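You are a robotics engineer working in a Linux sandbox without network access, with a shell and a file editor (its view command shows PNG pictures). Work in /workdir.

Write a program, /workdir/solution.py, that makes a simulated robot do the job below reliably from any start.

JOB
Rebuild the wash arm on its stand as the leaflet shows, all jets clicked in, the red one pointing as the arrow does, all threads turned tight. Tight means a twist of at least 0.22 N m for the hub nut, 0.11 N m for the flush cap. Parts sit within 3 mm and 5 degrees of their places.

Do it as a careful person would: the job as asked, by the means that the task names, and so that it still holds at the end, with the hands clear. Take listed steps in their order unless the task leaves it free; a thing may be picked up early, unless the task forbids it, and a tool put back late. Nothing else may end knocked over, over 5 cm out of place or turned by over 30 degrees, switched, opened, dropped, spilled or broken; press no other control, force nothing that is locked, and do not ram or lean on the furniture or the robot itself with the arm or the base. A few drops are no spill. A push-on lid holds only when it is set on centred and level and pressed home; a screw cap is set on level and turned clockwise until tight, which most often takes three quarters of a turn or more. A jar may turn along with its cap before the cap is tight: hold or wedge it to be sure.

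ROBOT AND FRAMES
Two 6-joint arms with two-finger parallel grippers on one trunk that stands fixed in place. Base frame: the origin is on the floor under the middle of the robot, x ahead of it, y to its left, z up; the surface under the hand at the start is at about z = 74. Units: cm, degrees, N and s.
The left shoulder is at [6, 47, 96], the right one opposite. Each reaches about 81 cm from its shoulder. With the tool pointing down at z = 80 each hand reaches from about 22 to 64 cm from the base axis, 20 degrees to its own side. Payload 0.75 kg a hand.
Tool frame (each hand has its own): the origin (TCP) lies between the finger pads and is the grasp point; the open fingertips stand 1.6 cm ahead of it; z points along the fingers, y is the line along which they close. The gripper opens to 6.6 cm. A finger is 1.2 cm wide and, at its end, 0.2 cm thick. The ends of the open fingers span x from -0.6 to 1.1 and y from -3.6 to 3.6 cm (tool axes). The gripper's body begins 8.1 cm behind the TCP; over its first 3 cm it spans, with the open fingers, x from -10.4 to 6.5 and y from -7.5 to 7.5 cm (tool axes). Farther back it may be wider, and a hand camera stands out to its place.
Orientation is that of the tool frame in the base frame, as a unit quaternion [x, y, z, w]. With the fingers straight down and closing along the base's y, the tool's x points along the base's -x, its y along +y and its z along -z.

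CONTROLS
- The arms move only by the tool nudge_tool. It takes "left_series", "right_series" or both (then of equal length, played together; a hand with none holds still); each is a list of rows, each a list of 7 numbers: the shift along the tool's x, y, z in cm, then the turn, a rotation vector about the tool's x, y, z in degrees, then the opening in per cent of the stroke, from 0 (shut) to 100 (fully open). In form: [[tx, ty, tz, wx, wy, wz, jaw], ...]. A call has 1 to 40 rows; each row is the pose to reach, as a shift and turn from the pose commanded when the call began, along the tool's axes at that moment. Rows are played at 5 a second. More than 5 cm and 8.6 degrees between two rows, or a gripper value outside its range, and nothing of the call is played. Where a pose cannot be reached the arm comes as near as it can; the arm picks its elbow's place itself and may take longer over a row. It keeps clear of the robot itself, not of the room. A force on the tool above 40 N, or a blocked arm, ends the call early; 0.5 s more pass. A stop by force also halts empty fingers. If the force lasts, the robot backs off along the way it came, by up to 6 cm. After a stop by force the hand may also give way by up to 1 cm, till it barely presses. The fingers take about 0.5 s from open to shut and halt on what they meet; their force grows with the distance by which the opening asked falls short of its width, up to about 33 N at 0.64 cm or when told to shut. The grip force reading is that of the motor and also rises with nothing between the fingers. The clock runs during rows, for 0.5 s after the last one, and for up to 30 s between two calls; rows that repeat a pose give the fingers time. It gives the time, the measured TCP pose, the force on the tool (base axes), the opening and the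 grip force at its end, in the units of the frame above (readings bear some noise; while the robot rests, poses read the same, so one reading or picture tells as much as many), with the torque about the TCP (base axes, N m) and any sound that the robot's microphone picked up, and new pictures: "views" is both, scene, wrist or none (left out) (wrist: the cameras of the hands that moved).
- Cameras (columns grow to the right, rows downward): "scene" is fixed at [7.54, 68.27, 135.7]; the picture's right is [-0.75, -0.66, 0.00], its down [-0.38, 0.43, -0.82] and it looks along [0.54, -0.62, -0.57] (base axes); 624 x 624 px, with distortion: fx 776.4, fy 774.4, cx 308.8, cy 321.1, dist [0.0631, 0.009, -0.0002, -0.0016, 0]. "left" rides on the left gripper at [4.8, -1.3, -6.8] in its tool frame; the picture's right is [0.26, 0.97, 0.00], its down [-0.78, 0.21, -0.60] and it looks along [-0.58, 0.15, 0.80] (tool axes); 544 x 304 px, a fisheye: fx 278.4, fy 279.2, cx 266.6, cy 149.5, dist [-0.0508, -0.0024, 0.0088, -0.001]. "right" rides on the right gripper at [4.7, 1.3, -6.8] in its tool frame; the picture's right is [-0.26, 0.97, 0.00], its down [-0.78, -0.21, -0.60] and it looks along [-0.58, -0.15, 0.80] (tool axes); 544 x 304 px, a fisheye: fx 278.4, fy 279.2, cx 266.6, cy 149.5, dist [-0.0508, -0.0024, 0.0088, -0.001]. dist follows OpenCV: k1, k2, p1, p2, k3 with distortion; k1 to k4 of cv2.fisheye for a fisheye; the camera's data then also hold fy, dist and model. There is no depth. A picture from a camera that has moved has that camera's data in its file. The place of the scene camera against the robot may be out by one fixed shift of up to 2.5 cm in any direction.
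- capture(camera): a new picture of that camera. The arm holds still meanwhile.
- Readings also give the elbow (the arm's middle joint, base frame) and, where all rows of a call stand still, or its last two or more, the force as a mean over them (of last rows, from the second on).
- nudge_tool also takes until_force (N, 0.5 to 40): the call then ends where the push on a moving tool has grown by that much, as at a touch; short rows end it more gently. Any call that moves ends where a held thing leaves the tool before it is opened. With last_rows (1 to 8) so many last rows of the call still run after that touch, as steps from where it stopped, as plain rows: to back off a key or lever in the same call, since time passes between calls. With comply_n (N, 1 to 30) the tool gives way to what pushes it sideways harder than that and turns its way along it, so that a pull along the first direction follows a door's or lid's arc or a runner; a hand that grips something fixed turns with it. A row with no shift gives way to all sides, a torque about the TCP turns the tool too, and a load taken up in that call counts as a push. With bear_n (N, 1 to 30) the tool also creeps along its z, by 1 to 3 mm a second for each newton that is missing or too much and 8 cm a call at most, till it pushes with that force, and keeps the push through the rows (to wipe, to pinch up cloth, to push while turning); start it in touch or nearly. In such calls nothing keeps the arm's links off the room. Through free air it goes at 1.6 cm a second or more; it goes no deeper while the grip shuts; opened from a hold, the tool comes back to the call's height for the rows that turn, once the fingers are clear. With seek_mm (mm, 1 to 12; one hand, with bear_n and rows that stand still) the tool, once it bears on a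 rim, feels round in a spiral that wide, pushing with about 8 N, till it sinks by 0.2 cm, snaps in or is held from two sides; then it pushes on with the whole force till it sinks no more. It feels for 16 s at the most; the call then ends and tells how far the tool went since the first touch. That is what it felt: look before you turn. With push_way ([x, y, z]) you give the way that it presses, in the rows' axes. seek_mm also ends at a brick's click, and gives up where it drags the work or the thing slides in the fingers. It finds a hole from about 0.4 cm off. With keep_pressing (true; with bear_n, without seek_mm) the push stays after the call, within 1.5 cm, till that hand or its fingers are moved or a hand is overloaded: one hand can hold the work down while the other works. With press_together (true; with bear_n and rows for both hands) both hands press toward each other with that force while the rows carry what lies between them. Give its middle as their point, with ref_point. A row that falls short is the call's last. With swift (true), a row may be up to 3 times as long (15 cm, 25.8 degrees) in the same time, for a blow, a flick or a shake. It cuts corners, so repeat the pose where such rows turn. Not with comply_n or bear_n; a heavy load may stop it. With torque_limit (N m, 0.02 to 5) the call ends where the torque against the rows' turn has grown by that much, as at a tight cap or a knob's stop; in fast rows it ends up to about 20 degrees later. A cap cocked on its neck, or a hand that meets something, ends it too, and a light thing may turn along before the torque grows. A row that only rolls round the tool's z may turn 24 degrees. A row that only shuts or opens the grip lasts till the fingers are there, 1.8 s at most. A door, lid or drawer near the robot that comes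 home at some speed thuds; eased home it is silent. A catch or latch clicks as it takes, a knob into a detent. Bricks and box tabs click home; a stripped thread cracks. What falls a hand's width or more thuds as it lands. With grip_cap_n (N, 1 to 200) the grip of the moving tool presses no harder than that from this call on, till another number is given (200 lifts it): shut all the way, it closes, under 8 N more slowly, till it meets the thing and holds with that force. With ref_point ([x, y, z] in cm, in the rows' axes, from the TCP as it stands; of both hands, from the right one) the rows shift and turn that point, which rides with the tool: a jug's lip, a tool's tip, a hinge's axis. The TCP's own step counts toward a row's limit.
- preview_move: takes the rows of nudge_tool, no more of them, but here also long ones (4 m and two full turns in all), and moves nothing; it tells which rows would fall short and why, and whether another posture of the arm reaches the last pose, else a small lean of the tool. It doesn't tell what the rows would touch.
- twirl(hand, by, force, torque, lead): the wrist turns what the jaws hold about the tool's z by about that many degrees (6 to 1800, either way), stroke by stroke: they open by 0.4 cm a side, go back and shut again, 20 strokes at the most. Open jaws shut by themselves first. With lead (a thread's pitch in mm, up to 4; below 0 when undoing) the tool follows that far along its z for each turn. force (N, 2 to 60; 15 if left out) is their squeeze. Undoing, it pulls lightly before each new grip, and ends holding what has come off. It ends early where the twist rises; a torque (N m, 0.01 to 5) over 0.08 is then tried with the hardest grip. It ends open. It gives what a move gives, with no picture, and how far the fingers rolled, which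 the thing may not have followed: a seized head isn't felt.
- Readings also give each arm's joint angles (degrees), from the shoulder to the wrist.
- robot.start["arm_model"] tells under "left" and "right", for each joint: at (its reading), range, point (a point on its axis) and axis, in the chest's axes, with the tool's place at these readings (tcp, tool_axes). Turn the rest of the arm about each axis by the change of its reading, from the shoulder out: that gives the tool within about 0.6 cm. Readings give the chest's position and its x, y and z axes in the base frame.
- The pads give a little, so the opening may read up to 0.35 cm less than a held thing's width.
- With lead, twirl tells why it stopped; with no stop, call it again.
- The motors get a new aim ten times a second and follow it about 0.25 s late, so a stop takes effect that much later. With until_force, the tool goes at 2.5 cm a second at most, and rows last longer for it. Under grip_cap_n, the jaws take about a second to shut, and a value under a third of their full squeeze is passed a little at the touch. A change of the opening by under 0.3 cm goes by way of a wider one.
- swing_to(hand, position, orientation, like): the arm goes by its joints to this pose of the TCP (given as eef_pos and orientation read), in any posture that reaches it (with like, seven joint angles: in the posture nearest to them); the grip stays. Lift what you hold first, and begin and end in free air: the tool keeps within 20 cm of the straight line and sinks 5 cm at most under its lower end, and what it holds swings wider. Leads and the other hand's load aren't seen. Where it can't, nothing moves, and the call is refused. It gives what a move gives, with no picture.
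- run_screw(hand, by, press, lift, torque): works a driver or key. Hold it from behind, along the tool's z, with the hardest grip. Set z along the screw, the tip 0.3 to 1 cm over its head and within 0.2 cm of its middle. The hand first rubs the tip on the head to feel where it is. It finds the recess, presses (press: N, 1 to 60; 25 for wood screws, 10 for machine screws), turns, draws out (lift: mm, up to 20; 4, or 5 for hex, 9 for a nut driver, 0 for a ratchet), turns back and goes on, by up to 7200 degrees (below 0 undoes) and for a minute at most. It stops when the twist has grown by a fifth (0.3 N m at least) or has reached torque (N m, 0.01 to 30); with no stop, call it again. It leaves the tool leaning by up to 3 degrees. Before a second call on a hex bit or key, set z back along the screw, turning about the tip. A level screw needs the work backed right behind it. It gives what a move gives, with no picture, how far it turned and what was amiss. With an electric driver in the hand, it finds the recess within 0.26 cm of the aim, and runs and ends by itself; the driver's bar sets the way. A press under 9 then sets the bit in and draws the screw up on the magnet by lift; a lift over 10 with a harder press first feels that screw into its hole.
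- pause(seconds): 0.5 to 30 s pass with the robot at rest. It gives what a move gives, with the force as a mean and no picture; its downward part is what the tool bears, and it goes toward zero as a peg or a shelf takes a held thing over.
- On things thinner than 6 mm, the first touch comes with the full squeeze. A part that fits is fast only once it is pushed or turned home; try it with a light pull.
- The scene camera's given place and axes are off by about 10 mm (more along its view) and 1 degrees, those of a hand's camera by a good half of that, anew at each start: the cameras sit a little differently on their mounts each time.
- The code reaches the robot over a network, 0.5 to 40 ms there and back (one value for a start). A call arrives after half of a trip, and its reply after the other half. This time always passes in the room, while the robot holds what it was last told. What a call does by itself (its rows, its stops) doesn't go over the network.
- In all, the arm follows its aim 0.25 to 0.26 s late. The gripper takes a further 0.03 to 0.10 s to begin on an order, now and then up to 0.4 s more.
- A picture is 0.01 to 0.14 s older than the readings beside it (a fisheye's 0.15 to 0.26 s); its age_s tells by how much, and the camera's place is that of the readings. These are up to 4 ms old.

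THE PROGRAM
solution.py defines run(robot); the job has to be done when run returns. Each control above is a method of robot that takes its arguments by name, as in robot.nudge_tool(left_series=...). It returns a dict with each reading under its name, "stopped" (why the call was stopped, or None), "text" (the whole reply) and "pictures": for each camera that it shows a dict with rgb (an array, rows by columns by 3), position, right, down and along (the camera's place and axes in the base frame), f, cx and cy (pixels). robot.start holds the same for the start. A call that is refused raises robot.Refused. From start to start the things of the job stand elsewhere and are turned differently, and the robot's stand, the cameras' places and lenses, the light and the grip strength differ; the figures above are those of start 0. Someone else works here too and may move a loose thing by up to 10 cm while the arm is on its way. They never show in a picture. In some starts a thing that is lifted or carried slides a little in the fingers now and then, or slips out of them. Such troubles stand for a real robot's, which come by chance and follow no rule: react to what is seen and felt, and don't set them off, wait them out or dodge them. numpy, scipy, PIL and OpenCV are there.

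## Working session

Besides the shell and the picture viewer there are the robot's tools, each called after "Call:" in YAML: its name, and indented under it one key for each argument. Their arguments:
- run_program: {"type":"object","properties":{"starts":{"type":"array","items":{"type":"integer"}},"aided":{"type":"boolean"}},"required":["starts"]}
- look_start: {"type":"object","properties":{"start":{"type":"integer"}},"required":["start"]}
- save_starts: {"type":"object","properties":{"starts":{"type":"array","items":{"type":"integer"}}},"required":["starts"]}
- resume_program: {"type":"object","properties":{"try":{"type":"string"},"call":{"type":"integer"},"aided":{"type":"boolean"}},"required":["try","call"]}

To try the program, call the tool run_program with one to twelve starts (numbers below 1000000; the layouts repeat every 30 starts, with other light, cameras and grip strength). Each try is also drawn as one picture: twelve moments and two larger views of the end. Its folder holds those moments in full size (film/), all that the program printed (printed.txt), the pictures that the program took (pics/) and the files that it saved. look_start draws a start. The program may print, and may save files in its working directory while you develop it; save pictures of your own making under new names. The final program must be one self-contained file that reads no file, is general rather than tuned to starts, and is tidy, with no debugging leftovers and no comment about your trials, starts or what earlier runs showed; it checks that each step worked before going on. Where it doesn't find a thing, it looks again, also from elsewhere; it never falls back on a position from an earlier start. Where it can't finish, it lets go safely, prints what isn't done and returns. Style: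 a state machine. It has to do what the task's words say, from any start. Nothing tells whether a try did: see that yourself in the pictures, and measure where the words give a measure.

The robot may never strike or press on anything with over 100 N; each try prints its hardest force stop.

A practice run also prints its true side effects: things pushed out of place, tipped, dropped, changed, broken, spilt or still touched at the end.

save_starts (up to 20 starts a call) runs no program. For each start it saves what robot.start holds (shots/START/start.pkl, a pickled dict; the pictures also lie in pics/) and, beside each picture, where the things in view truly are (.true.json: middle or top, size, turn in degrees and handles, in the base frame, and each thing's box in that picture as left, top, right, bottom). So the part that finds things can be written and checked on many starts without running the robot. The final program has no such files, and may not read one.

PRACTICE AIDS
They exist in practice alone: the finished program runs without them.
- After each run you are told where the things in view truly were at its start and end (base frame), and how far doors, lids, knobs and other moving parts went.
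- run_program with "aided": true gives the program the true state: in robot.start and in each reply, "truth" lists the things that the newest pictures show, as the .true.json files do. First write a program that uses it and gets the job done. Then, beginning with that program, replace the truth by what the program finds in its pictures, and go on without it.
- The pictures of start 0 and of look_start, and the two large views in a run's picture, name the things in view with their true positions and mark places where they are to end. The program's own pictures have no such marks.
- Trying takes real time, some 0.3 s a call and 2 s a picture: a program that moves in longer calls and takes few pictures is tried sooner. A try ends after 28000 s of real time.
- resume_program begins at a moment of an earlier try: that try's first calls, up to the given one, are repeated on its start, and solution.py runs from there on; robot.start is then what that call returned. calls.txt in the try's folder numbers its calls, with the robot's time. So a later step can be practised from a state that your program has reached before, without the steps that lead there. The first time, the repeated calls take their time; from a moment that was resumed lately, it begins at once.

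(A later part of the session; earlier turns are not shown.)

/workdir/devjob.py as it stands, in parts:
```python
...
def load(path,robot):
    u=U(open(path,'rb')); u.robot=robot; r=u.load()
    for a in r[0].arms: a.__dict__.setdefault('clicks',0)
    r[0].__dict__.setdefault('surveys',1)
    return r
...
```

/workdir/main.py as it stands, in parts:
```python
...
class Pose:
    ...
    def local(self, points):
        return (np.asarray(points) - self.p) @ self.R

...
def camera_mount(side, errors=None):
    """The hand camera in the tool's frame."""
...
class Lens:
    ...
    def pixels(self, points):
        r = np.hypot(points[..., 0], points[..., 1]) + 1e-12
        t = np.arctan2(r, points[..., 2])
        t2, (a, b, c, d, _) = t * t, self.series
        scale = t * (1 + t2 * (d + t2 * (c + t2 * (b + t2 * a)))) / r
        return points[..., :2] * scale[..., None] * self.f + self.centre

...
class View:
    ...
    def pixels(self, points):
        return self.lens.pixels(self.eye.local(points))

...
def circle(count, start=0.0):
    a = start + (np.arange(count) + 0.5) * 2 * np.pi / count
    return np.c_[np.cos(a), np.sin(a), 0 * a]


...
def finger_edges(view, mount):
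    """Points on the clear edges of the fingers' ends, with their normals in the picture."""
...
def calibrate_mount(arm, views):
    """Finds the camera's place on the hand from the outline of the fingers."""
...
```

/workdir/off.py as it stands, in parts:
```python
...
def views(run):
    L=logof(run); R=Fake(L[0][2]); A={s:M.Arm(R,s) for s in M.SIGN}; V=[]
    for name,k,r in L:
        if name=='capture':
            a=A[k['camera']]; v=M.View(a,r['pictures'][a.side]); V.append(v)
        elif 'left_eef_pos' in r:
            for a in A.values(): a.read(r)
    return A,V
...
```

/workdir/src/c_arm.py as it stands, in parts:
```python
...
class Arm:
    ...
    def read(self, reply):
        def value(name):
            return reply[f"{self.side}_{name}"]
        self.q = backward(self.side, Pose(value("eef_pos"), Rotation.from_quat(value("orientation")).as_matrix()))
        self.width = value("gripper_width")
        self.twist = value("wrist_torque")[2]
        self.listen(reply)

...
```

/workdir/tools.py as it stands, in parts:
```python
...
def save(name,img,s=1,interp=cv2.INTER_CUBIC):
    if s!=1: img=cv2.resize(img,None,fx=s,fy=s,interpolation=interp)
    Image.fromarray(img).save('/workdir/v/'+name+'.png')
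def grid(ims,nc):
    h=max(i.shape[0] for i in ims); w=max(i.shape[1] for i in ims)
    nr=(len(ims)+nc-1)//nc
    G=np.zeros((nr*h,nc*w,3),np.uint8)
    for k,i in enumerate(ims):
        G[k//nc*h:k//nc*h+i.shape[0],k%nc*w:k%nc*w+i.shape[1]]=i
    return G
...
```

View /workdir/v/a.png

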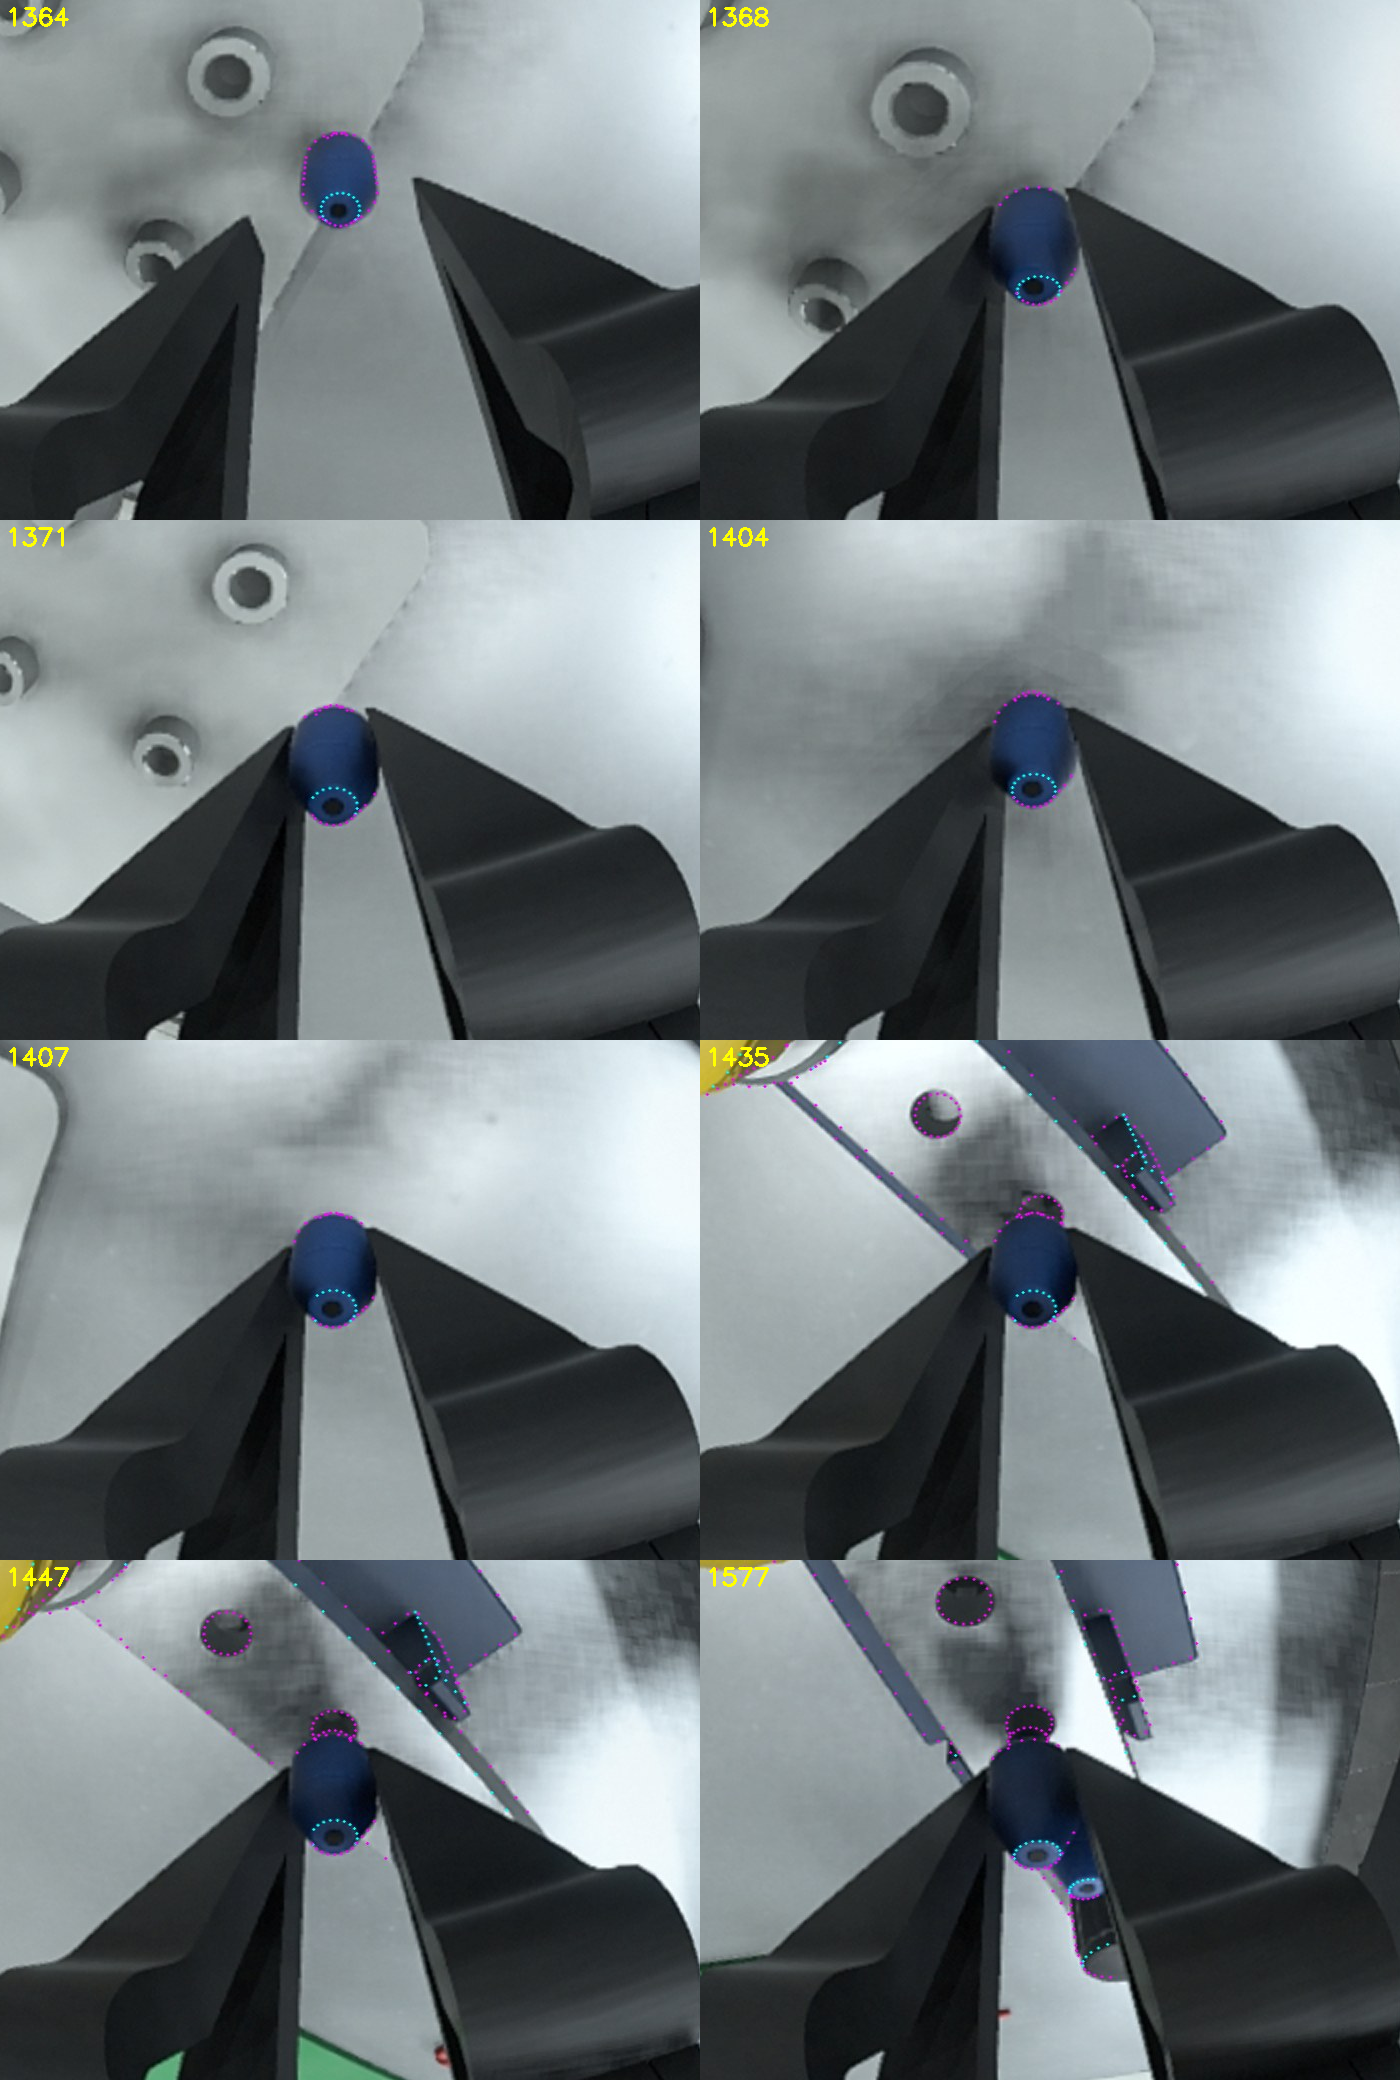

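```bash
cd /workdir; cat src/b_camera.py; sed -n 1,200p src/e_fit.py
```

```text
# ---------------------------------------------------------------- fingers and pictures

FINGERTIP, PAD_MIDDLE = 1.57, 0.35
# Sections of a finger: distance behind the tip, from x, to x, from y, to y (beyond half the opening).
FINGER = np.array([(0.0, -0.10, 0.87, 0.00, 0.17), (4.2, -1.55, 1.75, 0.42, 1.98),
                   (5.1, -1.90, 2.10, 0.45, 3.55), (6.5, -2.00, 2.10, 0.50, 3.80),
                   (9.7, -2.00, 2.00, 0.00, 3.00)])


def finger_corners(width, sign, behind):
    """The four corners of a finger's sections, in the tool's frame."""
    x0, x1, y0, y1 = (np.interp(behind, FINGER[:, 0], FINGER[:, k]) for k in range(1, 5))
    z = FINGERTIP - np.asarray(behind, float)
    return np.stack([np.stack([x, sign * (width / 2 + y), z], -1) for x in (x0, x1) for y in (y0, y1)], -2)


class Lens:
    """A fisheye lens."""

    def __init__(self, picture):
        self.f = np.array([picture["f"], picture["fy"]])
        self.centre = np.array([picture["cx"], picture["cy"]])
        self.series = np.r_[picture["dist"][3::-1], 1.0]

    def pixels(self, points):
        r = np.hypot(points[..., 0], points[..., 1]) + 1e-12
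        t = np.arctan2(r, points[..., 2])
        t2, (a, b, c, d, _) = t * t, self.series
        scale = t * (1 + t2 * (d + t2 * (c + t2 * (b + t2 * a)))) / r
        return points[..., :2] * scale[..., None] * self.f + self.centre

    def rays(self, pixels):
        xy = (np.asarray(pixels, float) - self.centre) / self.f
        r = np.hypot(xy[..., 0], xy[..., 1]) + 1e-12
        t = r
        for _ in range(8):
            t = r / np.polyval(self.series, t * t)
        return np.concatenate([xy * (np.sin(t) / r)[..., None], np.cos(t)[..., None]], -1)


def fill_hull(mask, pixels, value=1):
    hull = cv2.convexHull(np.round(np.clip(pixels, -2000, 2000) * 8).astype(np.int32))
    cv2.fillConvexPoly(mask, hull, value, cv2.LINE_8, 3)


def grow(mask, by):
    disc = cv2.getStructuringElement(cv2.MORPH_ELLIPSE, (2 * by + 1, 2 * by + 1))
    return cv2.dilate(mask.astype(np.uint8), disc) > 0


def sample(image, pixels, how=cv2.INTER_LINEAR):
    """The image's values at an array of pixels of shape (rows, columns, 2)."""
    return cv2.remap(image, pixels.astype(np.float32), None, how, borderMode=cv2.BORDER_REPLICATE)


def within(mask, pixels):
    """Whether each pixel lies on the mask; those off the picture don't."""
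    u = np.round(pixels).astype(int)
    on = (u >= 0).all(-1) & (u[..., 0] < mask.shape[1]) & (u[..., 1] < mask.shape[0])
    u[~on] = 0
    return on & mask[u[..., 1], u[..., 0]]


def ramp(values, low, high):
    return np.clip((values - low) / (high - low), 0, 1)


# A colour's direction in the plane of (red - green, green - blue), and the strengths between which it sets in.
COLOURS = {"blue": (-0.45, -0.89, 0.28, 0.37), "navy": (-0.45, -0.89, 0.08, 0.14), "green": (-0.83, 0.55, 0.15, 0.3),
           "red": (1.0, 0.02, 0.18, 0.34), "yellow": (0.32, 0.95, 0.18, 0.36)}


class View:
    """A hand camera's picture, with the joint readings that it was taken at."""

    def __init__(self, arm, picture):
        self.arm, self.width, self.lens = arm, arm.width, Lens(picture)
        self.rgb, self.masks = picture["rgb"].astype(np.float32), {}
        u, _, v = np.linalg.svd(np.array([picture["right"], picture["down"], picture["along"]]).T)
        self.q = backward(arm.side, Pose(picture["position"], u @ v) @ camera_mount(arm.side).inverse())
        self.refresh()

    def camera(self, errors):
        return true_tool(self.arm.side, errors, self.q) @ camera_mount(self.arm.side, errors)

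    def refresh(self):
        """Works out the camera's pose and the free part of the picture from the arm's calibration."""
        mount = camera_mount(self.arm.side, self.arm.errors)
        self.tool = true_tool(self.arm.side, self.arm.errors, self.q)
        self.eye = self.tool @ mount
        fingers = np.zeros(self.rgb.shape[:2], np.uint8)
        for sign in (1, -1):
            corners = finger_corners(self.width, sign, np.arange(0, 9.7, 0.6))
            corners = np.concatenate([corners, (corners[:, :2] + corners[:, 2:]) / 2], 1)
            sections = self.lens.pixels(mount.local(corners))
            for a, b in zip(sections, sections[1:]):
                fill_hull(fingers, np.r_[a, b])
        rows, columns = np.indices(fingers.shape)
        radius = np.hypot(columns - self.lens.centre[0], rows - self.lens.centre[1]) / self.lens.f[0]
        self.free = ~grow(fingers, 3) & (radius < 0.96)
        self.free[:3] = self.free[-3:] = self.free[:, :3] = self.free[:, -3:] = False

    def pixels(self, points):
        return self.lens.pixels(self.eye.local(points))

    def rays(self, pixels):
        return self.lens.rays(pixels) @ self.eye.R.T

    def sees(self, points):
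        return within(self.free, self.pixels(points))

    def slopes(self):
        """How the camera shifts and turns with each of the arm's errors."""
        moved = [self.camera(self.arm.errors + 0.01 * e) for e in np.eye(len(ERROR_SPREAD))]
        return np.array([np.r_[m.p - self.eye.p, turn_of(m.R @ self.eye.R.T)] for m in moved]).T / 0.01

    def mask(self, colour):
        """How surely each pixel has this colour, from 0 to 1."""
        if colour not in self.masks:
            self.masks[colour] = (self.darkness() if colour == "dark" else self.tint(colour)).astype(np.float32)
        return self.masks[colour]

    def tint(self, colour):
        some = self.rgb[::6, ::6].reshape(-1, 3)
        grey = some[(some.min(1) > 60) & (some.max(1) < 220) & (np.ptp(some, axis=1) < 0.2 * some.max(1))]
        cast = np.median(np.vstack([grey / grey.mean(1)[:, None], np.ones((30, 3))]), 0)
        r, g, b = cv2.split(cv2.GaussianBlur(self.rgb, (0, 0), 0.6) / cast.astype(np.float32))
        level = np.maximum(np.maximum(r, g), b) + 10
        u, v, low, high = COLOURS[colour]
        along, across = (u * (r - g) + v * (g - b)) / level, (v * (r - g) - u * (g - b)) / level
        return ramp(along, low, high) * (abs(across) < 0.05 + 0.35 * along)

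    def darkness(self):
        """Small patches that are much darker than what lies round them, and have no colour."""
        smooth = cv2.GaussianBlur(self.rgb, (0, 0), 0.6)
        level = smooth.max(2)
        size = int(4.0 * self.lens.f[0] / max(self.eye.p[2] - TABLE - 2, 8)) | 1
        ground = cv2.morphologyEx(level, cv2.MORPH_CLOSE, np.ones((size, size), np.uint8))
        ground = np.minimum(np.maximum(ground, 80), 170)
        return ramp(1 - level / ground, 0.15, 0.35) * (level - smooth.min(2) < 8 + 0.15 * level)


# ---------------------------------------------------------------- fitting shapes to pictures

# How far a thing may be from where it is thought to be: shifts along, and turns about, three axes.
LOOSE = (1.0, 1.0, 1.0, 20.0, 20.0, 20.0)
LEVEL = (1.0, 1.0, 0.01, 0.05, 0.05, 20.0)
VIEW_SLACK = np.array([0.02, 0.02, 0.02, 0.05, 0.05, 0.05])

Edges = namedtuple("Edges", "view thing points pixels normals weights")


class Thing:
    """A thing of some kind at its pose."""

    def __init__(self, kind, pose, spread=LOOSE):
        self.kind, self.pose = kind, pose
        self.expect(spread)

    def expect(self, spread, axes=np.eye(3), pivot=None):
        """Takes the present pose as the expected one for the fits to come."""
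        self.expected, self.pivot = self.pose, self.kind.middle if pivot is None else pivot
        self.steps = np.kron(np.eye(2), axes.T) * np.array(spread)[:, None]
        self.sureness = np.linalg.inv(self.steps.T @ self.steps)

    @property
    def middle(self):
        return self.pose.place(self.kind.middle)

    @property
    def axis(self):
        return self.pose.R[:, 2]

    @property
    def cloud(self):
        return self.pose.place(self.kind.cloud)

    def departure(self):
        return np.r_[self.pose.place(self.pivot) - self.expected.place(self.pivot),
                     turn_of(self.pose.R @ self.expected.R.T)]

    def move(self, step):
        self.pose = self.pose.turned(turn(step[3:]), self.pose.place(self.pivot)) + step[:3]

    def hides(self, points, eye):
        return self.kind.hides(self.pose.local(points), self.pose.local(eye))

    def outline(self, eye):
        points, tangents, outward, weights = self.kind.outline(self.pose.local(eye))
        return self.pose.place(points), tangents @ self.pose.R.T, outward @ self.pose.R.T, weights

    def bearing(self, things):
        """This thing and those that it bears, as one."""
        borne = [Thing(thing.kind, self.pose.inverse() @ thing.pose) for thing in things]
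        return Thing(Kind(self.kind.name, None, *self.kind.shapes, *borne), self.pose)

    def shows_in(self, view):
        return view.sees(self.pose.place(self.kind.cloud[::len(self.kind.cloud) // 20])).any()

    def trace(self, view, scene=()):
        """The outline that the view should show, where no finger or other thing hides it."""
        points, tangents, outward, weights = self.kind.outline(self.pose.local(view.eye.p))
        world = self.pose.place([points, points + 0.01 * tangents, points + 0.01 * outward])
        pixels, ahead, outside = view.pixels(world)
        normals = (ahead - pixels)[:, ::-1] * [1, -1]
        normals /= np.linalg.norm(normals, axis=1)[:, None] + 1e-12
        normals *= np.where((normals * (outside - pixels)).sum(1) < 0, -1, 1)[:, None]
        shown = within(view.free, pixels)
        for other in scene:
            if other is not self and shown.any():
                shown[shown] = ~other.hides(world[0][shown], view.eye.p)
        return Edges(view, self, points[shown], pixels[shown], normals[shown], weights[shown])


def search(image, pixels, normals, reach, sign=0):
    """The offset along each normal of a clear edge nearby, and how clear it is, from 0 to 1.

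    In a picture any change of colour counts; in a mask only a fall (sign -1) or a rise (1).
    """
    offsets = np.arange(-reach - 1, reach + 1.01, 0.5)
    profile = sample(image, pixels[:, None] + offsets[:, None] * normals[:, None], cv2.INTER_CUBIC)
    change, offsets = profile[:, 2:] - profile[:, :-2], offsets[1:-1]
    if sign:
        strength = clear = np.maximum(sign * change, 0)
    else:
        strength = np.linalg.norm(change, axis=2)
        clear = strength / np.sqrt(abs(profile[:, 1:-1].mean(2)) + 10) / 6
    left, middle, right = strength[:, :-2], strength[:, 1:-1], strength[:, 2:]
    clear = clear[:, 1:-1] ** 2 / (clear[:, 1:-1] ** 2 + 0.05) * (middle >= np.maximum(left, right))
    best = np.arange(len(pixels)), (clear * np.exp(-0.5 * (offsets[1:-1] / reach) ** 2)).argmax(1)
    peak = (left[best] - right[best]) / np.minimum(left[best] - 2 * middle[best] + right[best], -1e-6)
    return offsets[best[1] + 1] + 0.25 * np.clip(peak, -1, 1), clear[best]


def measure(edges, reach, by_colour=False):
    """Moves a traced outline on to the edges of the picture, or to those of the thing's colour."""
    if by_colour:
        image, sign, weights = edges.view.mask(edges.thing.kind.colour), -1, 1.0 * (edges.weights == 1)
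    else:
        image, sign, weights = edges.view.rgb, 0, edges.weights
    offsets, clear = search(image, edges.pixels, edges.normals, reach, sign)
    return edges._replace(pixels=edges.pixels + offsets[:, None] * edges.normals, weights=weights * clear)


def misfit(edges, eye):
    """How many pixels each point is off its edge, the points, and how the misfit grows as they move."""
    world = edges.thing.pose.place(edges.points)
    moved = edges.view.lens.pixels(eye.local(world + 0.001 * np.vstack([0 * X, X, Y, Z])[:, None]))
    off = ((moved - edges.pixels) * edges.normals).sum(2)
    return off[0], world, (off[1:] - off[0]).T / 0.001


def rigid(slope, lever):
    """From slopes per point to slopes per shift and turn of the whole."""
    return np.c_[slope, np.radians(np.cross(lever, slope))]


def robust(weights, off, noise):
    return weights / (noise ** 2 + off ** 2 / 2)


def settle(thing, found, noise):
    """Moves a thing so that it fits the edges found."""
    for _ in range(3):
        H, g = thing.sureness.copy(), thing.sureness @ thing.departure()
        for edges in found:
            off, world, slope = misfit(edges, edges.view.eye)
            J = rigid(slope, world - thing.pose.place(thing.pivot))
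            weighted = J.T * robust(edges.weights, off, noise)
            H, g = H + weighted @ J, g + weighted @ off
        thing.move(-np.linalg.solve(H, g))


def traces(thing, views, scene=()):
    found = [thing.trace(view, scene) for view in views if thing.shows_in(view)]
    return [edges for edges in found if len(edges.points) > 3]


def fit(thing, views, reaches=(4, 2.5, 1.5), scene=(), by_colour=False):
    """Refines a thing's pose, seeking its edges ever nearer to where they should be."""
    for reach in reaches:
        settle(thing, [measure(edges, reach, by_colour) for edges in traces(thing, views, scene)], 0.2 + reach / 4)
    return thing


def support(thing, views, scene=()):
    """The share of a thing's outline that the pictures bear out; with little in view it is low."""
    borne, total = 0.0, 8.0
    for edges in traces(thing, views, scene):
        offsets, clear = search(edges.view.rgb, edges.pixels, edges.normals, 2.0)
        borne += edges.weights @ (clear * np.exp(-0.5 * (offsets / 0.8) ** 2))
        total += edges.weights.sum()
    return borne / total


def refit(thing, views, scene):
    """Fits a thing from its expected pose and from poses round that; keeps the best fit and gives its support."""
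    fits = []
    for step in np.r_[np.zeros((1, 6)), 1.5 * thing.steps, -1.5 * thing.steps]:
        if not step.any() or norm(step[:3]) + norm(step[3:]) * thing.kind.high[0] / 40 > 0.17:
            thing.pose = thing.expected
            thing.move(step)
            score = support(fit(thing, views, (6, 3.5, 2, 1.5), scene), views, scene)
            fits.append((score - 0.005 * thing.departure() @ thing.sureness @ thing.departure(), score, thing.pose))
    _, score, thing.pose = max(fits, key=lambda result: result[0])
    return score


def adjust(found, noise):
    """Solves for the arms' errors together with the poses of the things that the edges belong to."""
    views = list(dict.fromkeys(edges.view for edges in found))
    arms = list(dict.fromkeys(view.arm for view in views))
    things = list(dict.fromkeys(edges.thing for edges in found))
    sizes = [len(ERROR_SPREAD)] * len(arms) + [6] * (len(views) + len(things))
    at = dict(zip(arms + views + things, np.split(np.arange(sum(sizes)), np.cumsum(sizes))))
    slopes, slack = {view: view.slopes() for view in views}, {view: np.zeros(6) for view in views}
    for _ in range(4):
        priors = ([(arm.sureness, arm.errors - arm.expected) for arm in arms]
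                  + [(np.diag(VIEW_SLACK ** -2.0), slack[view]) for view in views]
                  + [(thing.sureness, thing.departure()) for thing in things])
        H, g = block_diag(*[S for S, _ in priors]), np.concatenate([S @ off for S, off in priors])
        eyes = {view: view.camera(view.arm.errors) for view in views}
        for edges in found:
            view, thing = edges.view, edges.thing
            eye = Pose(eyes[view].p + slack[view][:3], turn(slack[view][3:]) @ eyes[view].R)
            off, world, slope = misfit(edges, eye)
            by_view = -rigid(slope, world - eye.p)
            J = np.c_[by_view @ slopes[view], by_view, rigid(slope, world - thing.pose.place(thing.pivot))]
            weighted, k = J.T * robust(edges.weights, off, noise), np.r_[at[view.arm], at[view], at[thing]]
            H[np.ix_(k, k)] += weighted @ J
            g[k] += weighted @ off
        step = -np.linalg.solve(H, g)
        for arm in arms:
            arm.errors = arm.errors + step[at[arm]]
        for view in views:
            slack[view] += step[at[view]]
        for thing in things:
            thing.move(step[at[thing]])
```

```bash
cd /workdir; export OMP_NUM_THREADS=1 OPENBLAS_NUM_THREADS=1; cat off.py; cat > t35.py <<'EOF'
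import sys,re,glob,numpy as np, main as M, devjob as DJ
np.set_printoptions(precision=2,suppress=True,linewidth=220)
for d in sorted(glob.glob('runs/035_*')):
    n=max(int(l.split()[0]) for l in open(d+'/snap/index')); J,_=DJ.load(f'{d}/snap/{n}.pkl',None)
    t=open(d+'/out.txt').read()
    for a in J.arms: print(d[-3:],a.side[0],'zero',a.errors[M.ZERO].round(1),'base',a.errors[M.BASE_SHIFT],'eye',a.errors[M.EYE_SHIFT],a.errors[M.EYE_TURN].round(1))
EOF
python3 t35.py
```

```text
"""dev only: offline access to logged runs"""
import pickle, glob, numpy as np, cv2
from tools import save, grid, truth
import main as M
np.set_printoptions(precision=2,suppress=True,linewidth=200)
class Fake:
    def __init__(s,start): s.start=start
def logof(run):
    return pickle.load(open(glob.glob(f'/workdir/runs/{run}')[-1]+'/log.pkl','rb'))
def views(run):
    L=logof(run); R=Fake(L[0][2]); A={s:M.Arm(R,s) for s in M.SIGN}; V=[]
    for name,k,r in L:
        if name=='capture':
            a=A[k['camera']]; v=M.View(a,r['pictures'][a.side]); V.append(v)
        elif 'left_eef_pos' in r:
            for a in A.values(): a.read(r)
    return A,V
def loaded(run,name='rough'):
    A,V=views(run); C=pickle.load(open(glob.glob(f'/workdir/runs/{run}')[-1]+f'/{name}.pkl','rb'))
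    for s,a in A.items(): a.errors,a.expected,a.sureness=C[s]
    for v in V: v.refresh()
    T=[M.Thing(KINDS[k],M.Pose(p,R),M.LEVEL if k in('stand','arm board','jet board') else M.LOOSE) for k,p,R in C.get('things',[])]
    return A,V,T
KINDS={k.name:k for k in (M.JET,M.DRIVE_JET,M.CAP,M.NUT,M.WASHER,M.BUSH,M.WASH_ARM,M.STAND,M.ARM_BOARD,M.JET_BOARD)}
TN={'stand':'service stand'}
def store(run,name,A,T):
    C={s:(a.errors,a.expected,a.sureness) for s,a in A.items()}; C['things']=[(t.kind.name,t.pose.p,t.pose.R) for t in T]
    pickle.dump(C,open(glob.glob(f'/workdir/runs/{run}')[-1]+f'/{name}.pkl','wb'))
def versus(t,n):
    L=[x for x in truth(n) if x['name']==TN.get(t.kind.name,t.kind.name)]
    if not L: return None,None
    x=min(L,key=lambda x:np.linalg.norm(x['centre']-t.middle)); return t.middle-x['centre'],x
def drawn(v,T,s=2,gam=.8):
    im=cv2.resize((255*(v.rgb/255.)**gam).astype(np.uint8),None,fx=s,fy=s,interpolation=cv2.INTER_CUBIC)
    for t in T:
        for e in M.traces(t,[v],T):
            for a,w in zip(e.pixels,e.weights): cv2.circle(im,tuple(np.round(((a+.5)*s-.5)*8).astype(int)),7,(255,0,255) if w==1 else (0,255,255),-1,cv2.LINE_AA,3)
    return im
def crop(v,T,t,half=40,size=320):
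    s=max(2,int(round(size/2/half))); im=drawn(v,T,s); m=v.pixels(t.middle if hasattr(t,'middle') else t); im=cv2.copyMakeBorder(im,*[half*s]*4,cv2.BORDER_CONSTANT); x,y=np.clip(m*s,0,[544*s,304*s]).astype(int)
    return cv2.resize(im[y:y+2*half*s,x:x+2*half*s],(size,size))
SURVEYS=[r.split('/')[-1] for r in sorted(glob.glob('/workdir/runs/01[67]_*'))]
def lay(r): return int(r.split('start')[1])%30
def pool(job,items):
    from multiprocessing import Pool
    cv2.setNumThreads(0)
    with Pool(2) as p:
        for o in p.imap(job,items): print(o,flush=True)
150 l zero [ 0.7  0.1  0.2 -1.5  2.5  4.8] base [ 0.01  0.3  -0.07] eye [-0.02  0.27 -0.42] [ 0.4 -0.4 -0.5]
150 r zero [-0.2  0.1  0.1  1.9  1.   2.6] base [-0.03 -0.25 -0.12] eye [-0.9  -0.33  0.14] [ 0.4  0.1 -0.3]
152 l zero [-0.8  0.4  0.3  1.8  0.4 -4.6] base [-0.1  -0.04  0.07] eye [ 0.16 -0.22  0.08] [-0.1 -0.3  0.8]
152 r zero [ 0.3  0.1 -0.1 -2.4  3.7 -2. ] base [ 0.12  0.15 -0.3 ] eye [0.06 0.4  0.05] [-0.3 -0.2 -0.5]
153 l zero [-0.5  0.2  0.3  1.5 -0.6 -2.5] base [-0.11  0.09  0.08] eye [ 0.59 -0.16 -0.39] [ 0.4 -0.  -0.2]
153 r zero [-0.6  0.3  0.2  2.   0.9 -2.1] base [ 0.15 -0.04 -0.12] eye [-0.92 -0.56  0.94] [-0.1  0.1 -0.4]
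154 l zero [-0.4  0.1 -0.2 -0.1 -1.  -2.5] base [-0.05 -0.02 -0.05] eye [ 0.12  0.52 -0.37] [ 0.1 -0.3  0.1]
154 r zero [ 0.3  0.3  0.1 -2.2  0.6 -5.2] base [ 0.01  0.01 -0.26] eye [ 0.55  0.44 -0.5 ] [0.6 0.4 0.3]
155 l zero [ 0.6 -0.2 -0.2 -1.1  3.7 -1.5] base [ 0.05  0.17 -0.11] eye [-0.2   0.44  0.84] [ 0.5  0.1 -0.3]
155 r zero [0.  0.  0.5 0.9 1.1 1.8] base [-0.08 -0.19 -0.17] eye [ 0.22 -0.11 -0.39] [ 0.  -0.1  0.4]
158 l zero [-0.2  0.   0.5 -1.  -2.7 -1.6] base [ 0.06 -0.13 -0.13] eye [ 0.37 -0.13 -0.44] [0.1 0.4 0.1]
158 r zero [ 1.2 -0.2 -0.2 -5.9  0.5  2.5] base [-0.1   0.15 -0.36] eye [-0.03  0.43 -0.33] [-0.1 -0.2 -0. ]
159 l zero [-0.4  0.5 -0.2  1.   0.6  2.9] base [-0.07 -0.07 -0.1 ] eye [ 0.68 -0.51 -0.82] [-0.1 -0.2 -0.6]
159 r zero [ 0.5 -0.1  0.3 -2.1  1.2  2.6] base [ 0.03  0.16 -0.23] eye [ 0.43 -0.33 -0.52] [ 0.  -0.3  0.5]
162 l zero [ 1.4  0.  -0.1 -5.3  1.1 -2. ] base [ 0.01  0.31 -0.05] eye [-0.31  0.37 -0.32] [-0.2  0.  -0.6]
162 r zero [-0.9 -0.4  0.1  2.9  1.6 -0.6] base [-0.05 -0.36 -0.4 ] eye [0.45 0.16 0.06] [-0.  -0.   0.1]
163 l zero [ 1.   0.3  0.4 -2.1  1.1 -3.3] base [-0.03  0.46 -0.02] eye [-1.    0.06  0.71] [-0.2  0.5  0.1]
163 r zero [-1.  -0.   0.5  5.7 -1.3 -0.4] base [ 0.05 -0.4  -0.1 ] eye [ 0.06  1.07 -0.12] [-0.5 -0.1 -0.4]
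164 l zero [-0.1 -0.3 -0.3 -0.8 -1.3 -0.4] base [-0.04  0.15  0.06] eye [-0.04 -0.15 -0.77] [-0.1 -0.4  0.5]
164 r zero [-0.2  0.5  0.2 -0.4  0.6  1.9] base [ 0.11 -0.09 -0.1 ] eye [ 0.45  0.44 -0.24] [-0.4  0.4 -0.4]
165 l zero [-1.2  0.3 -0.1  2.8 -2.1 -2.7] base [-0.27  0.02  0.19] eye [-0.08  0.13  0.41] [-0.5 -0.1 -0.4]
165 r zero [-1.  -0.   0.3  2.1  1.2 -2.6] base [ 0.27  0.01 -0.08] eye [0.09 0.35 0.27] [-0.3 -0.5 -0.4]
166 l zero [-0.1  0.3 -0.1  0.2  0.6 -3. ] base [ 0.06 -0.07  0.22] eye [-0.14 -0.28  0.75] [-0.4 -0.   0. ]
166 r zero [ 0.5  0.7  0.4 -2.3  1.6 -2. ] base [-0.01  0.09  0.06] eye [ 1.3   0.22 -1.03] [-0.1  0.2 -0.1]
```

```bash
cd /workdir; sed -n 200,320p src/e_fit.py; grep -n "def take_stock" -A45 src/f_find.py
```

```text
def calibrate(things, views, reaches, by_colour=False):
    """Refines the arms' errors and the things' poses together."""
    for reach in reaches:
        adjust([measure(edges, reach, by_colour) for thing in things for edges in traces(thing, views, things)],
               0.4 + reach / 4)
        for view in views:
            view.refresh()


# ---------------------------------------------------------------- first calibration

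def finger_edges(view, mount):
    """Points on the clear edges of the fingers' ends, with their normals in the picture."""
    points, normals = [], []
    for sign in (1, -1):
        corners = finger_corners(view.width, sign, np.linspace(0.25, 2.6, 10))
        tip = finger_corners(view.width, sign, 0.0)
        lines = [corners[:, 3]]
        if sign * mount.p[1] < view.width / 2 - 0.9:
            lines += [corners[:, 0], np.linspace(tip[0], tip[2], 7)[1:-1]]
        inside = view.lens.pixels(mount.local(corners[4].mean(0)))
        for line in lines:
            pixels = view.lens.pixels(mount.local(line))
            across = np.gradient(pixels, axis=0)[:, ::-1] * [1, -1]
            points.append(line)
            normals.append(across / np.linalg.norm(across, axis=1)[:, None] * np.sign(((pixels - inside) * across).sum()))
    return np.vstack(points), np.vstack(normals)


def calibrate_mount(arm, views):
    """Finds the camera's place on the hand from the outline of the fingers."""
    mount, lens = camera_mount(arm.side), views[0].lens
    wide = [view for view in views if view.width > STROKE - 0.3]
    mean = cv2.GaussianBlur(np.mean([np.minimum(view.rgb.mean(2), 110) for view in wide], 0), (0, 0), 3.5)
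    points, normals = finger_edges(wide[0], mount)
    shifts = (np.array(list(np.ndindex(25, 25, 25))) - 12) * 0.15
    pixels = lens.pixels(mount.local(points - shifts[:, None]))
    rise = sample(mean, pixels + 3 * normals) - sample(mean, pixels - 3 * normals)
    arm.errors[EYE_SHIFT] = shifts[np.minimum(rise, 35).sum(1).argmax()]
    own = slice(EYE_SHIFT.start, EYE_TURN.stop)
    for reach in (8, 5, 3, 2, 2):
        mount, H = camera_mount(arm.side, arm.errors), np.diag(ERROR_SPREAD[own] ** -2.0)
        g = H @ arm.errors[own]
        for view in views:
            points, normals = finger_edges(view, mount)
            pixels = lens.pixels(mount.local(points))
            offsets, clear = search(view.rgb.mean(2) / 100, pixels, normals, reach, 1)
            slope = ((lens.pixels(mount.local(points + 0.001 * np.eye(3)[:, None])) - pixels) * normals).sum(2).T / 0.001
            J = -rigid(slope, points - mount.p)
            weighted = J.T * robust(clear, offsets, 0.2 + reach / 4) / (len(wide) if view in wide else 2)
            H, g = H + weighted @ J, g - weighted @ offsets
        arm.errors[own] -= np.linalg.solve(H, g)
    arm.expected[own], arm.sureness[own, own] = arm.errors[own], H
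    for view in views:
        view.refresh()


def spots(view):
    """The colour and the pixel of each whole patch that has the size of a small part on the counter."""
    found = []
    for colour, least, most in (("blue", 1.2, 4.5), ("red", 0.4, 4.5), ("yellow", 4.5, 13.0), ("dark", 4.0, 9.0)):
        mask = (view.mask(colour) > 0.5) & view.free
        for contour in cv2.findContours(mask.astype(np.uint8), cv2.RETR_EXTERNAL, cv2.CHAIN_APPROX_NONE)[0]:
            m = cv2.moments(cv2.convexHull(contour))
            if m["m00"] < 25 or not view.free[contour[:, 0, 1] + [[-1], [1], [0], [0]],
                                              contour[:, 0, 0] + [[0], [0], [-1], [1]]].all():
                continue
            pixel = np.array([m["m10"], m["m01"]]) / m["m00"]
            down = -view.rays(pixel)[2]
            area = m["m00"] * ((view.eye.p[2] - TABLE - 1.3) / max(down, 0.1) / view.lens.f[0]) ** 2
            if least < area < most and down > 0.5:
                found.append((colour, pixel))
    return found


def calibrate_roughly(views):
    """Finds the errors of the arms that bring each part's patches in all pictures to one place."""
    arms, count = list(dict.fromkeys(view.arm for view in views)), len(ERROR_SPREAD)
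    seen = [(view, colour, pixel) for view in views for colour, pixel in spots(view)]
    pairs = np.array([(i, j) for i, a in enumerate(seen) for j, b in enumerate(seen[:i])
                      if a[1] == b[1] and a[0] is not b[0]]).reshape(-1, 2)
    sureness = block_diag(*[arm.sureness for arm in arms])

    def mismatch():
        """How far apart each two patches lie on the counter, and how that changes with the errors."""
        places, slopes = np.zeros((len(seen), 2)), np.zeros((len(seen), 2, len(sureness)))
        moves = {view: view.slopes() for view in views}
        for k, (view, _, pixel) in enumerate(seen):
            ray = view.rays(pixel)
            way = ray * (TABLE + 1.3 - view.eye.p[2]) / ray[2]
            first = count * arms.index(view.arm)
            places[k] = (view.eye.p + way)[:2]
            slopes[k, :, first:first + count] = rigid(np.c_[np.eye(2), -ray[:2] / ray[2]], way) @ moves[view]
        return places[pairs[:, 0]] - places[pairs[:, 1]], slopes[pairs[:, 0]] - slopes[pairs[:, 1]]

    def agreement(gaps, width):
        return np.exp(-0.5 * (gaps ** 2).sum(-1) / width ** 2)

    def descend(step, widths):
        off = np.concatenate([arm.errors - arm.expected for arm in arms])
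        for width in widths:
            weights = np.repeat(agreement(gaps + slopes @ step, width), 2) / 2 / max(width, 0.4) ** 2
            J = slopes.reshape(-1, len(step))
            step = -np.linalg.solve(sureness + (J.T * weights) @ J, sureness @ off + (J.T * weights) @ gaps.ravel())
        return agreement(gaps + slopes @ step, 0.6).sum() - 0.1 * (off + step) @ sureness @ (off + step), step

    def apply(step):
        for k, arm in enumerate(arms):
            arm.errors = arm.errors + step[k * count:(k + 1) * count]
        for view in views:
            view.refresh()

    gaps, slopes = mismatch()
    draws = np.random.default_rng(0).multivariate_normal(np.zeros(len(sureness)), np.linalg.inv(sureness), 60)
    apply(max((descend(draw, np.geomspace(2.5, 0.5, 12)) for draw in draws), key=lambda result: result[0])[1])
    gaps, slopes = mismatch()
    apply(descend(np.zeros(len(sureness)), np.geomspace(0.8, 0.4, 6))[1])
259:def take_stock(views):
260-    """Calibrates the arms from the pictures of the survey, and gives the things that they show."""
261-    for arm in dict.fromkeys(view.arm for view in views):
262-        calibrate_mount(arm, [view for view in views if view.arm is arm])
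263-    calibrate_roughly(views)
264-    slabs = [Thing(Kind(kind.name, kind.colour, kind.shapes[0]), thing.pose, LEVEL)
265-             for kind in (STAND, ARM_BOARD) for thing in find_slabs(kind, views, COUNTER, ())[:1]]
266-    calibrate(slabs, views, (20, 14, 10, 7, 5), by_colour=True)
267-    things = []
268-    for kind, count in INVENTORY.items():
269-        things += find(kind, views, COUNTER, things, count)
270-        if kind is JET_BOARD:
271-            calibrate(things, views, (5, 3, 2))
272-    calibrate(things, views, (2.5, 1.5, 1.5))
273-    return things
```

```bash
cd /workdir; export OMP_NUM_THREADS=1 OPENBLAS_NUM_THREADS=1; cat > t36.py <<'EOF'
# finger model over survey pictures
import sys,numpy as np,cv2, main as M, devjob as DJ
from off import *
run,side=sys.argv[1:3]
A,V=views(run); d=glob.glob('runs/'+run)[-1]
n=max(int(l.split()[0]) for l in open(d+'/snap/index')); J,_=DJ.load(f'{d}/snap/{n}.pkl',None); fin=[a for a in J.arms if a.side==side][0].errors
a=A[side]; W=[v for v in V[:24] if v.arm is a]; M.calibrate_mount(a,W); print(a.errors[16:],fin[16:]); print(np.sqrt(np.diag(np.linalg.inv(a.sureness)))[16:])
ims=[]
for v in [W[0],W[4],W[10],W[11]]+[v for v in V if v.arm is a and v.width<2][3:5]:
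    s=3; im=cv2.resize((255*(v.rgb/255.)**.6).astype(np.uint8),None,fx=s,fy=s,interpolation=cv2.INTER_CUBIC)
    for e,c in((a.errors,(255,0,0)),(fin,(0,255,0))):
        m=M.camera_mount(side,e); p,_=M.finger_edges(v,m)
        for u in v.lens.pixels(m.local(p)): cv2.circle(im,tuple(np.round(((u+.5)*s-.5)*8).astype(int)),10,c,-1,cv2.LINE_AA,3)
    ims.append(im[200:700,250:1400] if v.width>5 else im[200:700,250:1400])
save('a',cv2.resize(grid(ims,2),None,fx=.8,fy=.8,interpolation=cv2.INTER_AREA))
EOF
python3 t36.py 035_start166 right
```

```text
[ 1.27  0.22 -0.85  0.06 -0.09 -0.18] [ 1.3   0.22 -1.03 -0.1   0.22 -0.14]
[0.04 0.05 0.03 0.21 0.26 0.18]
```

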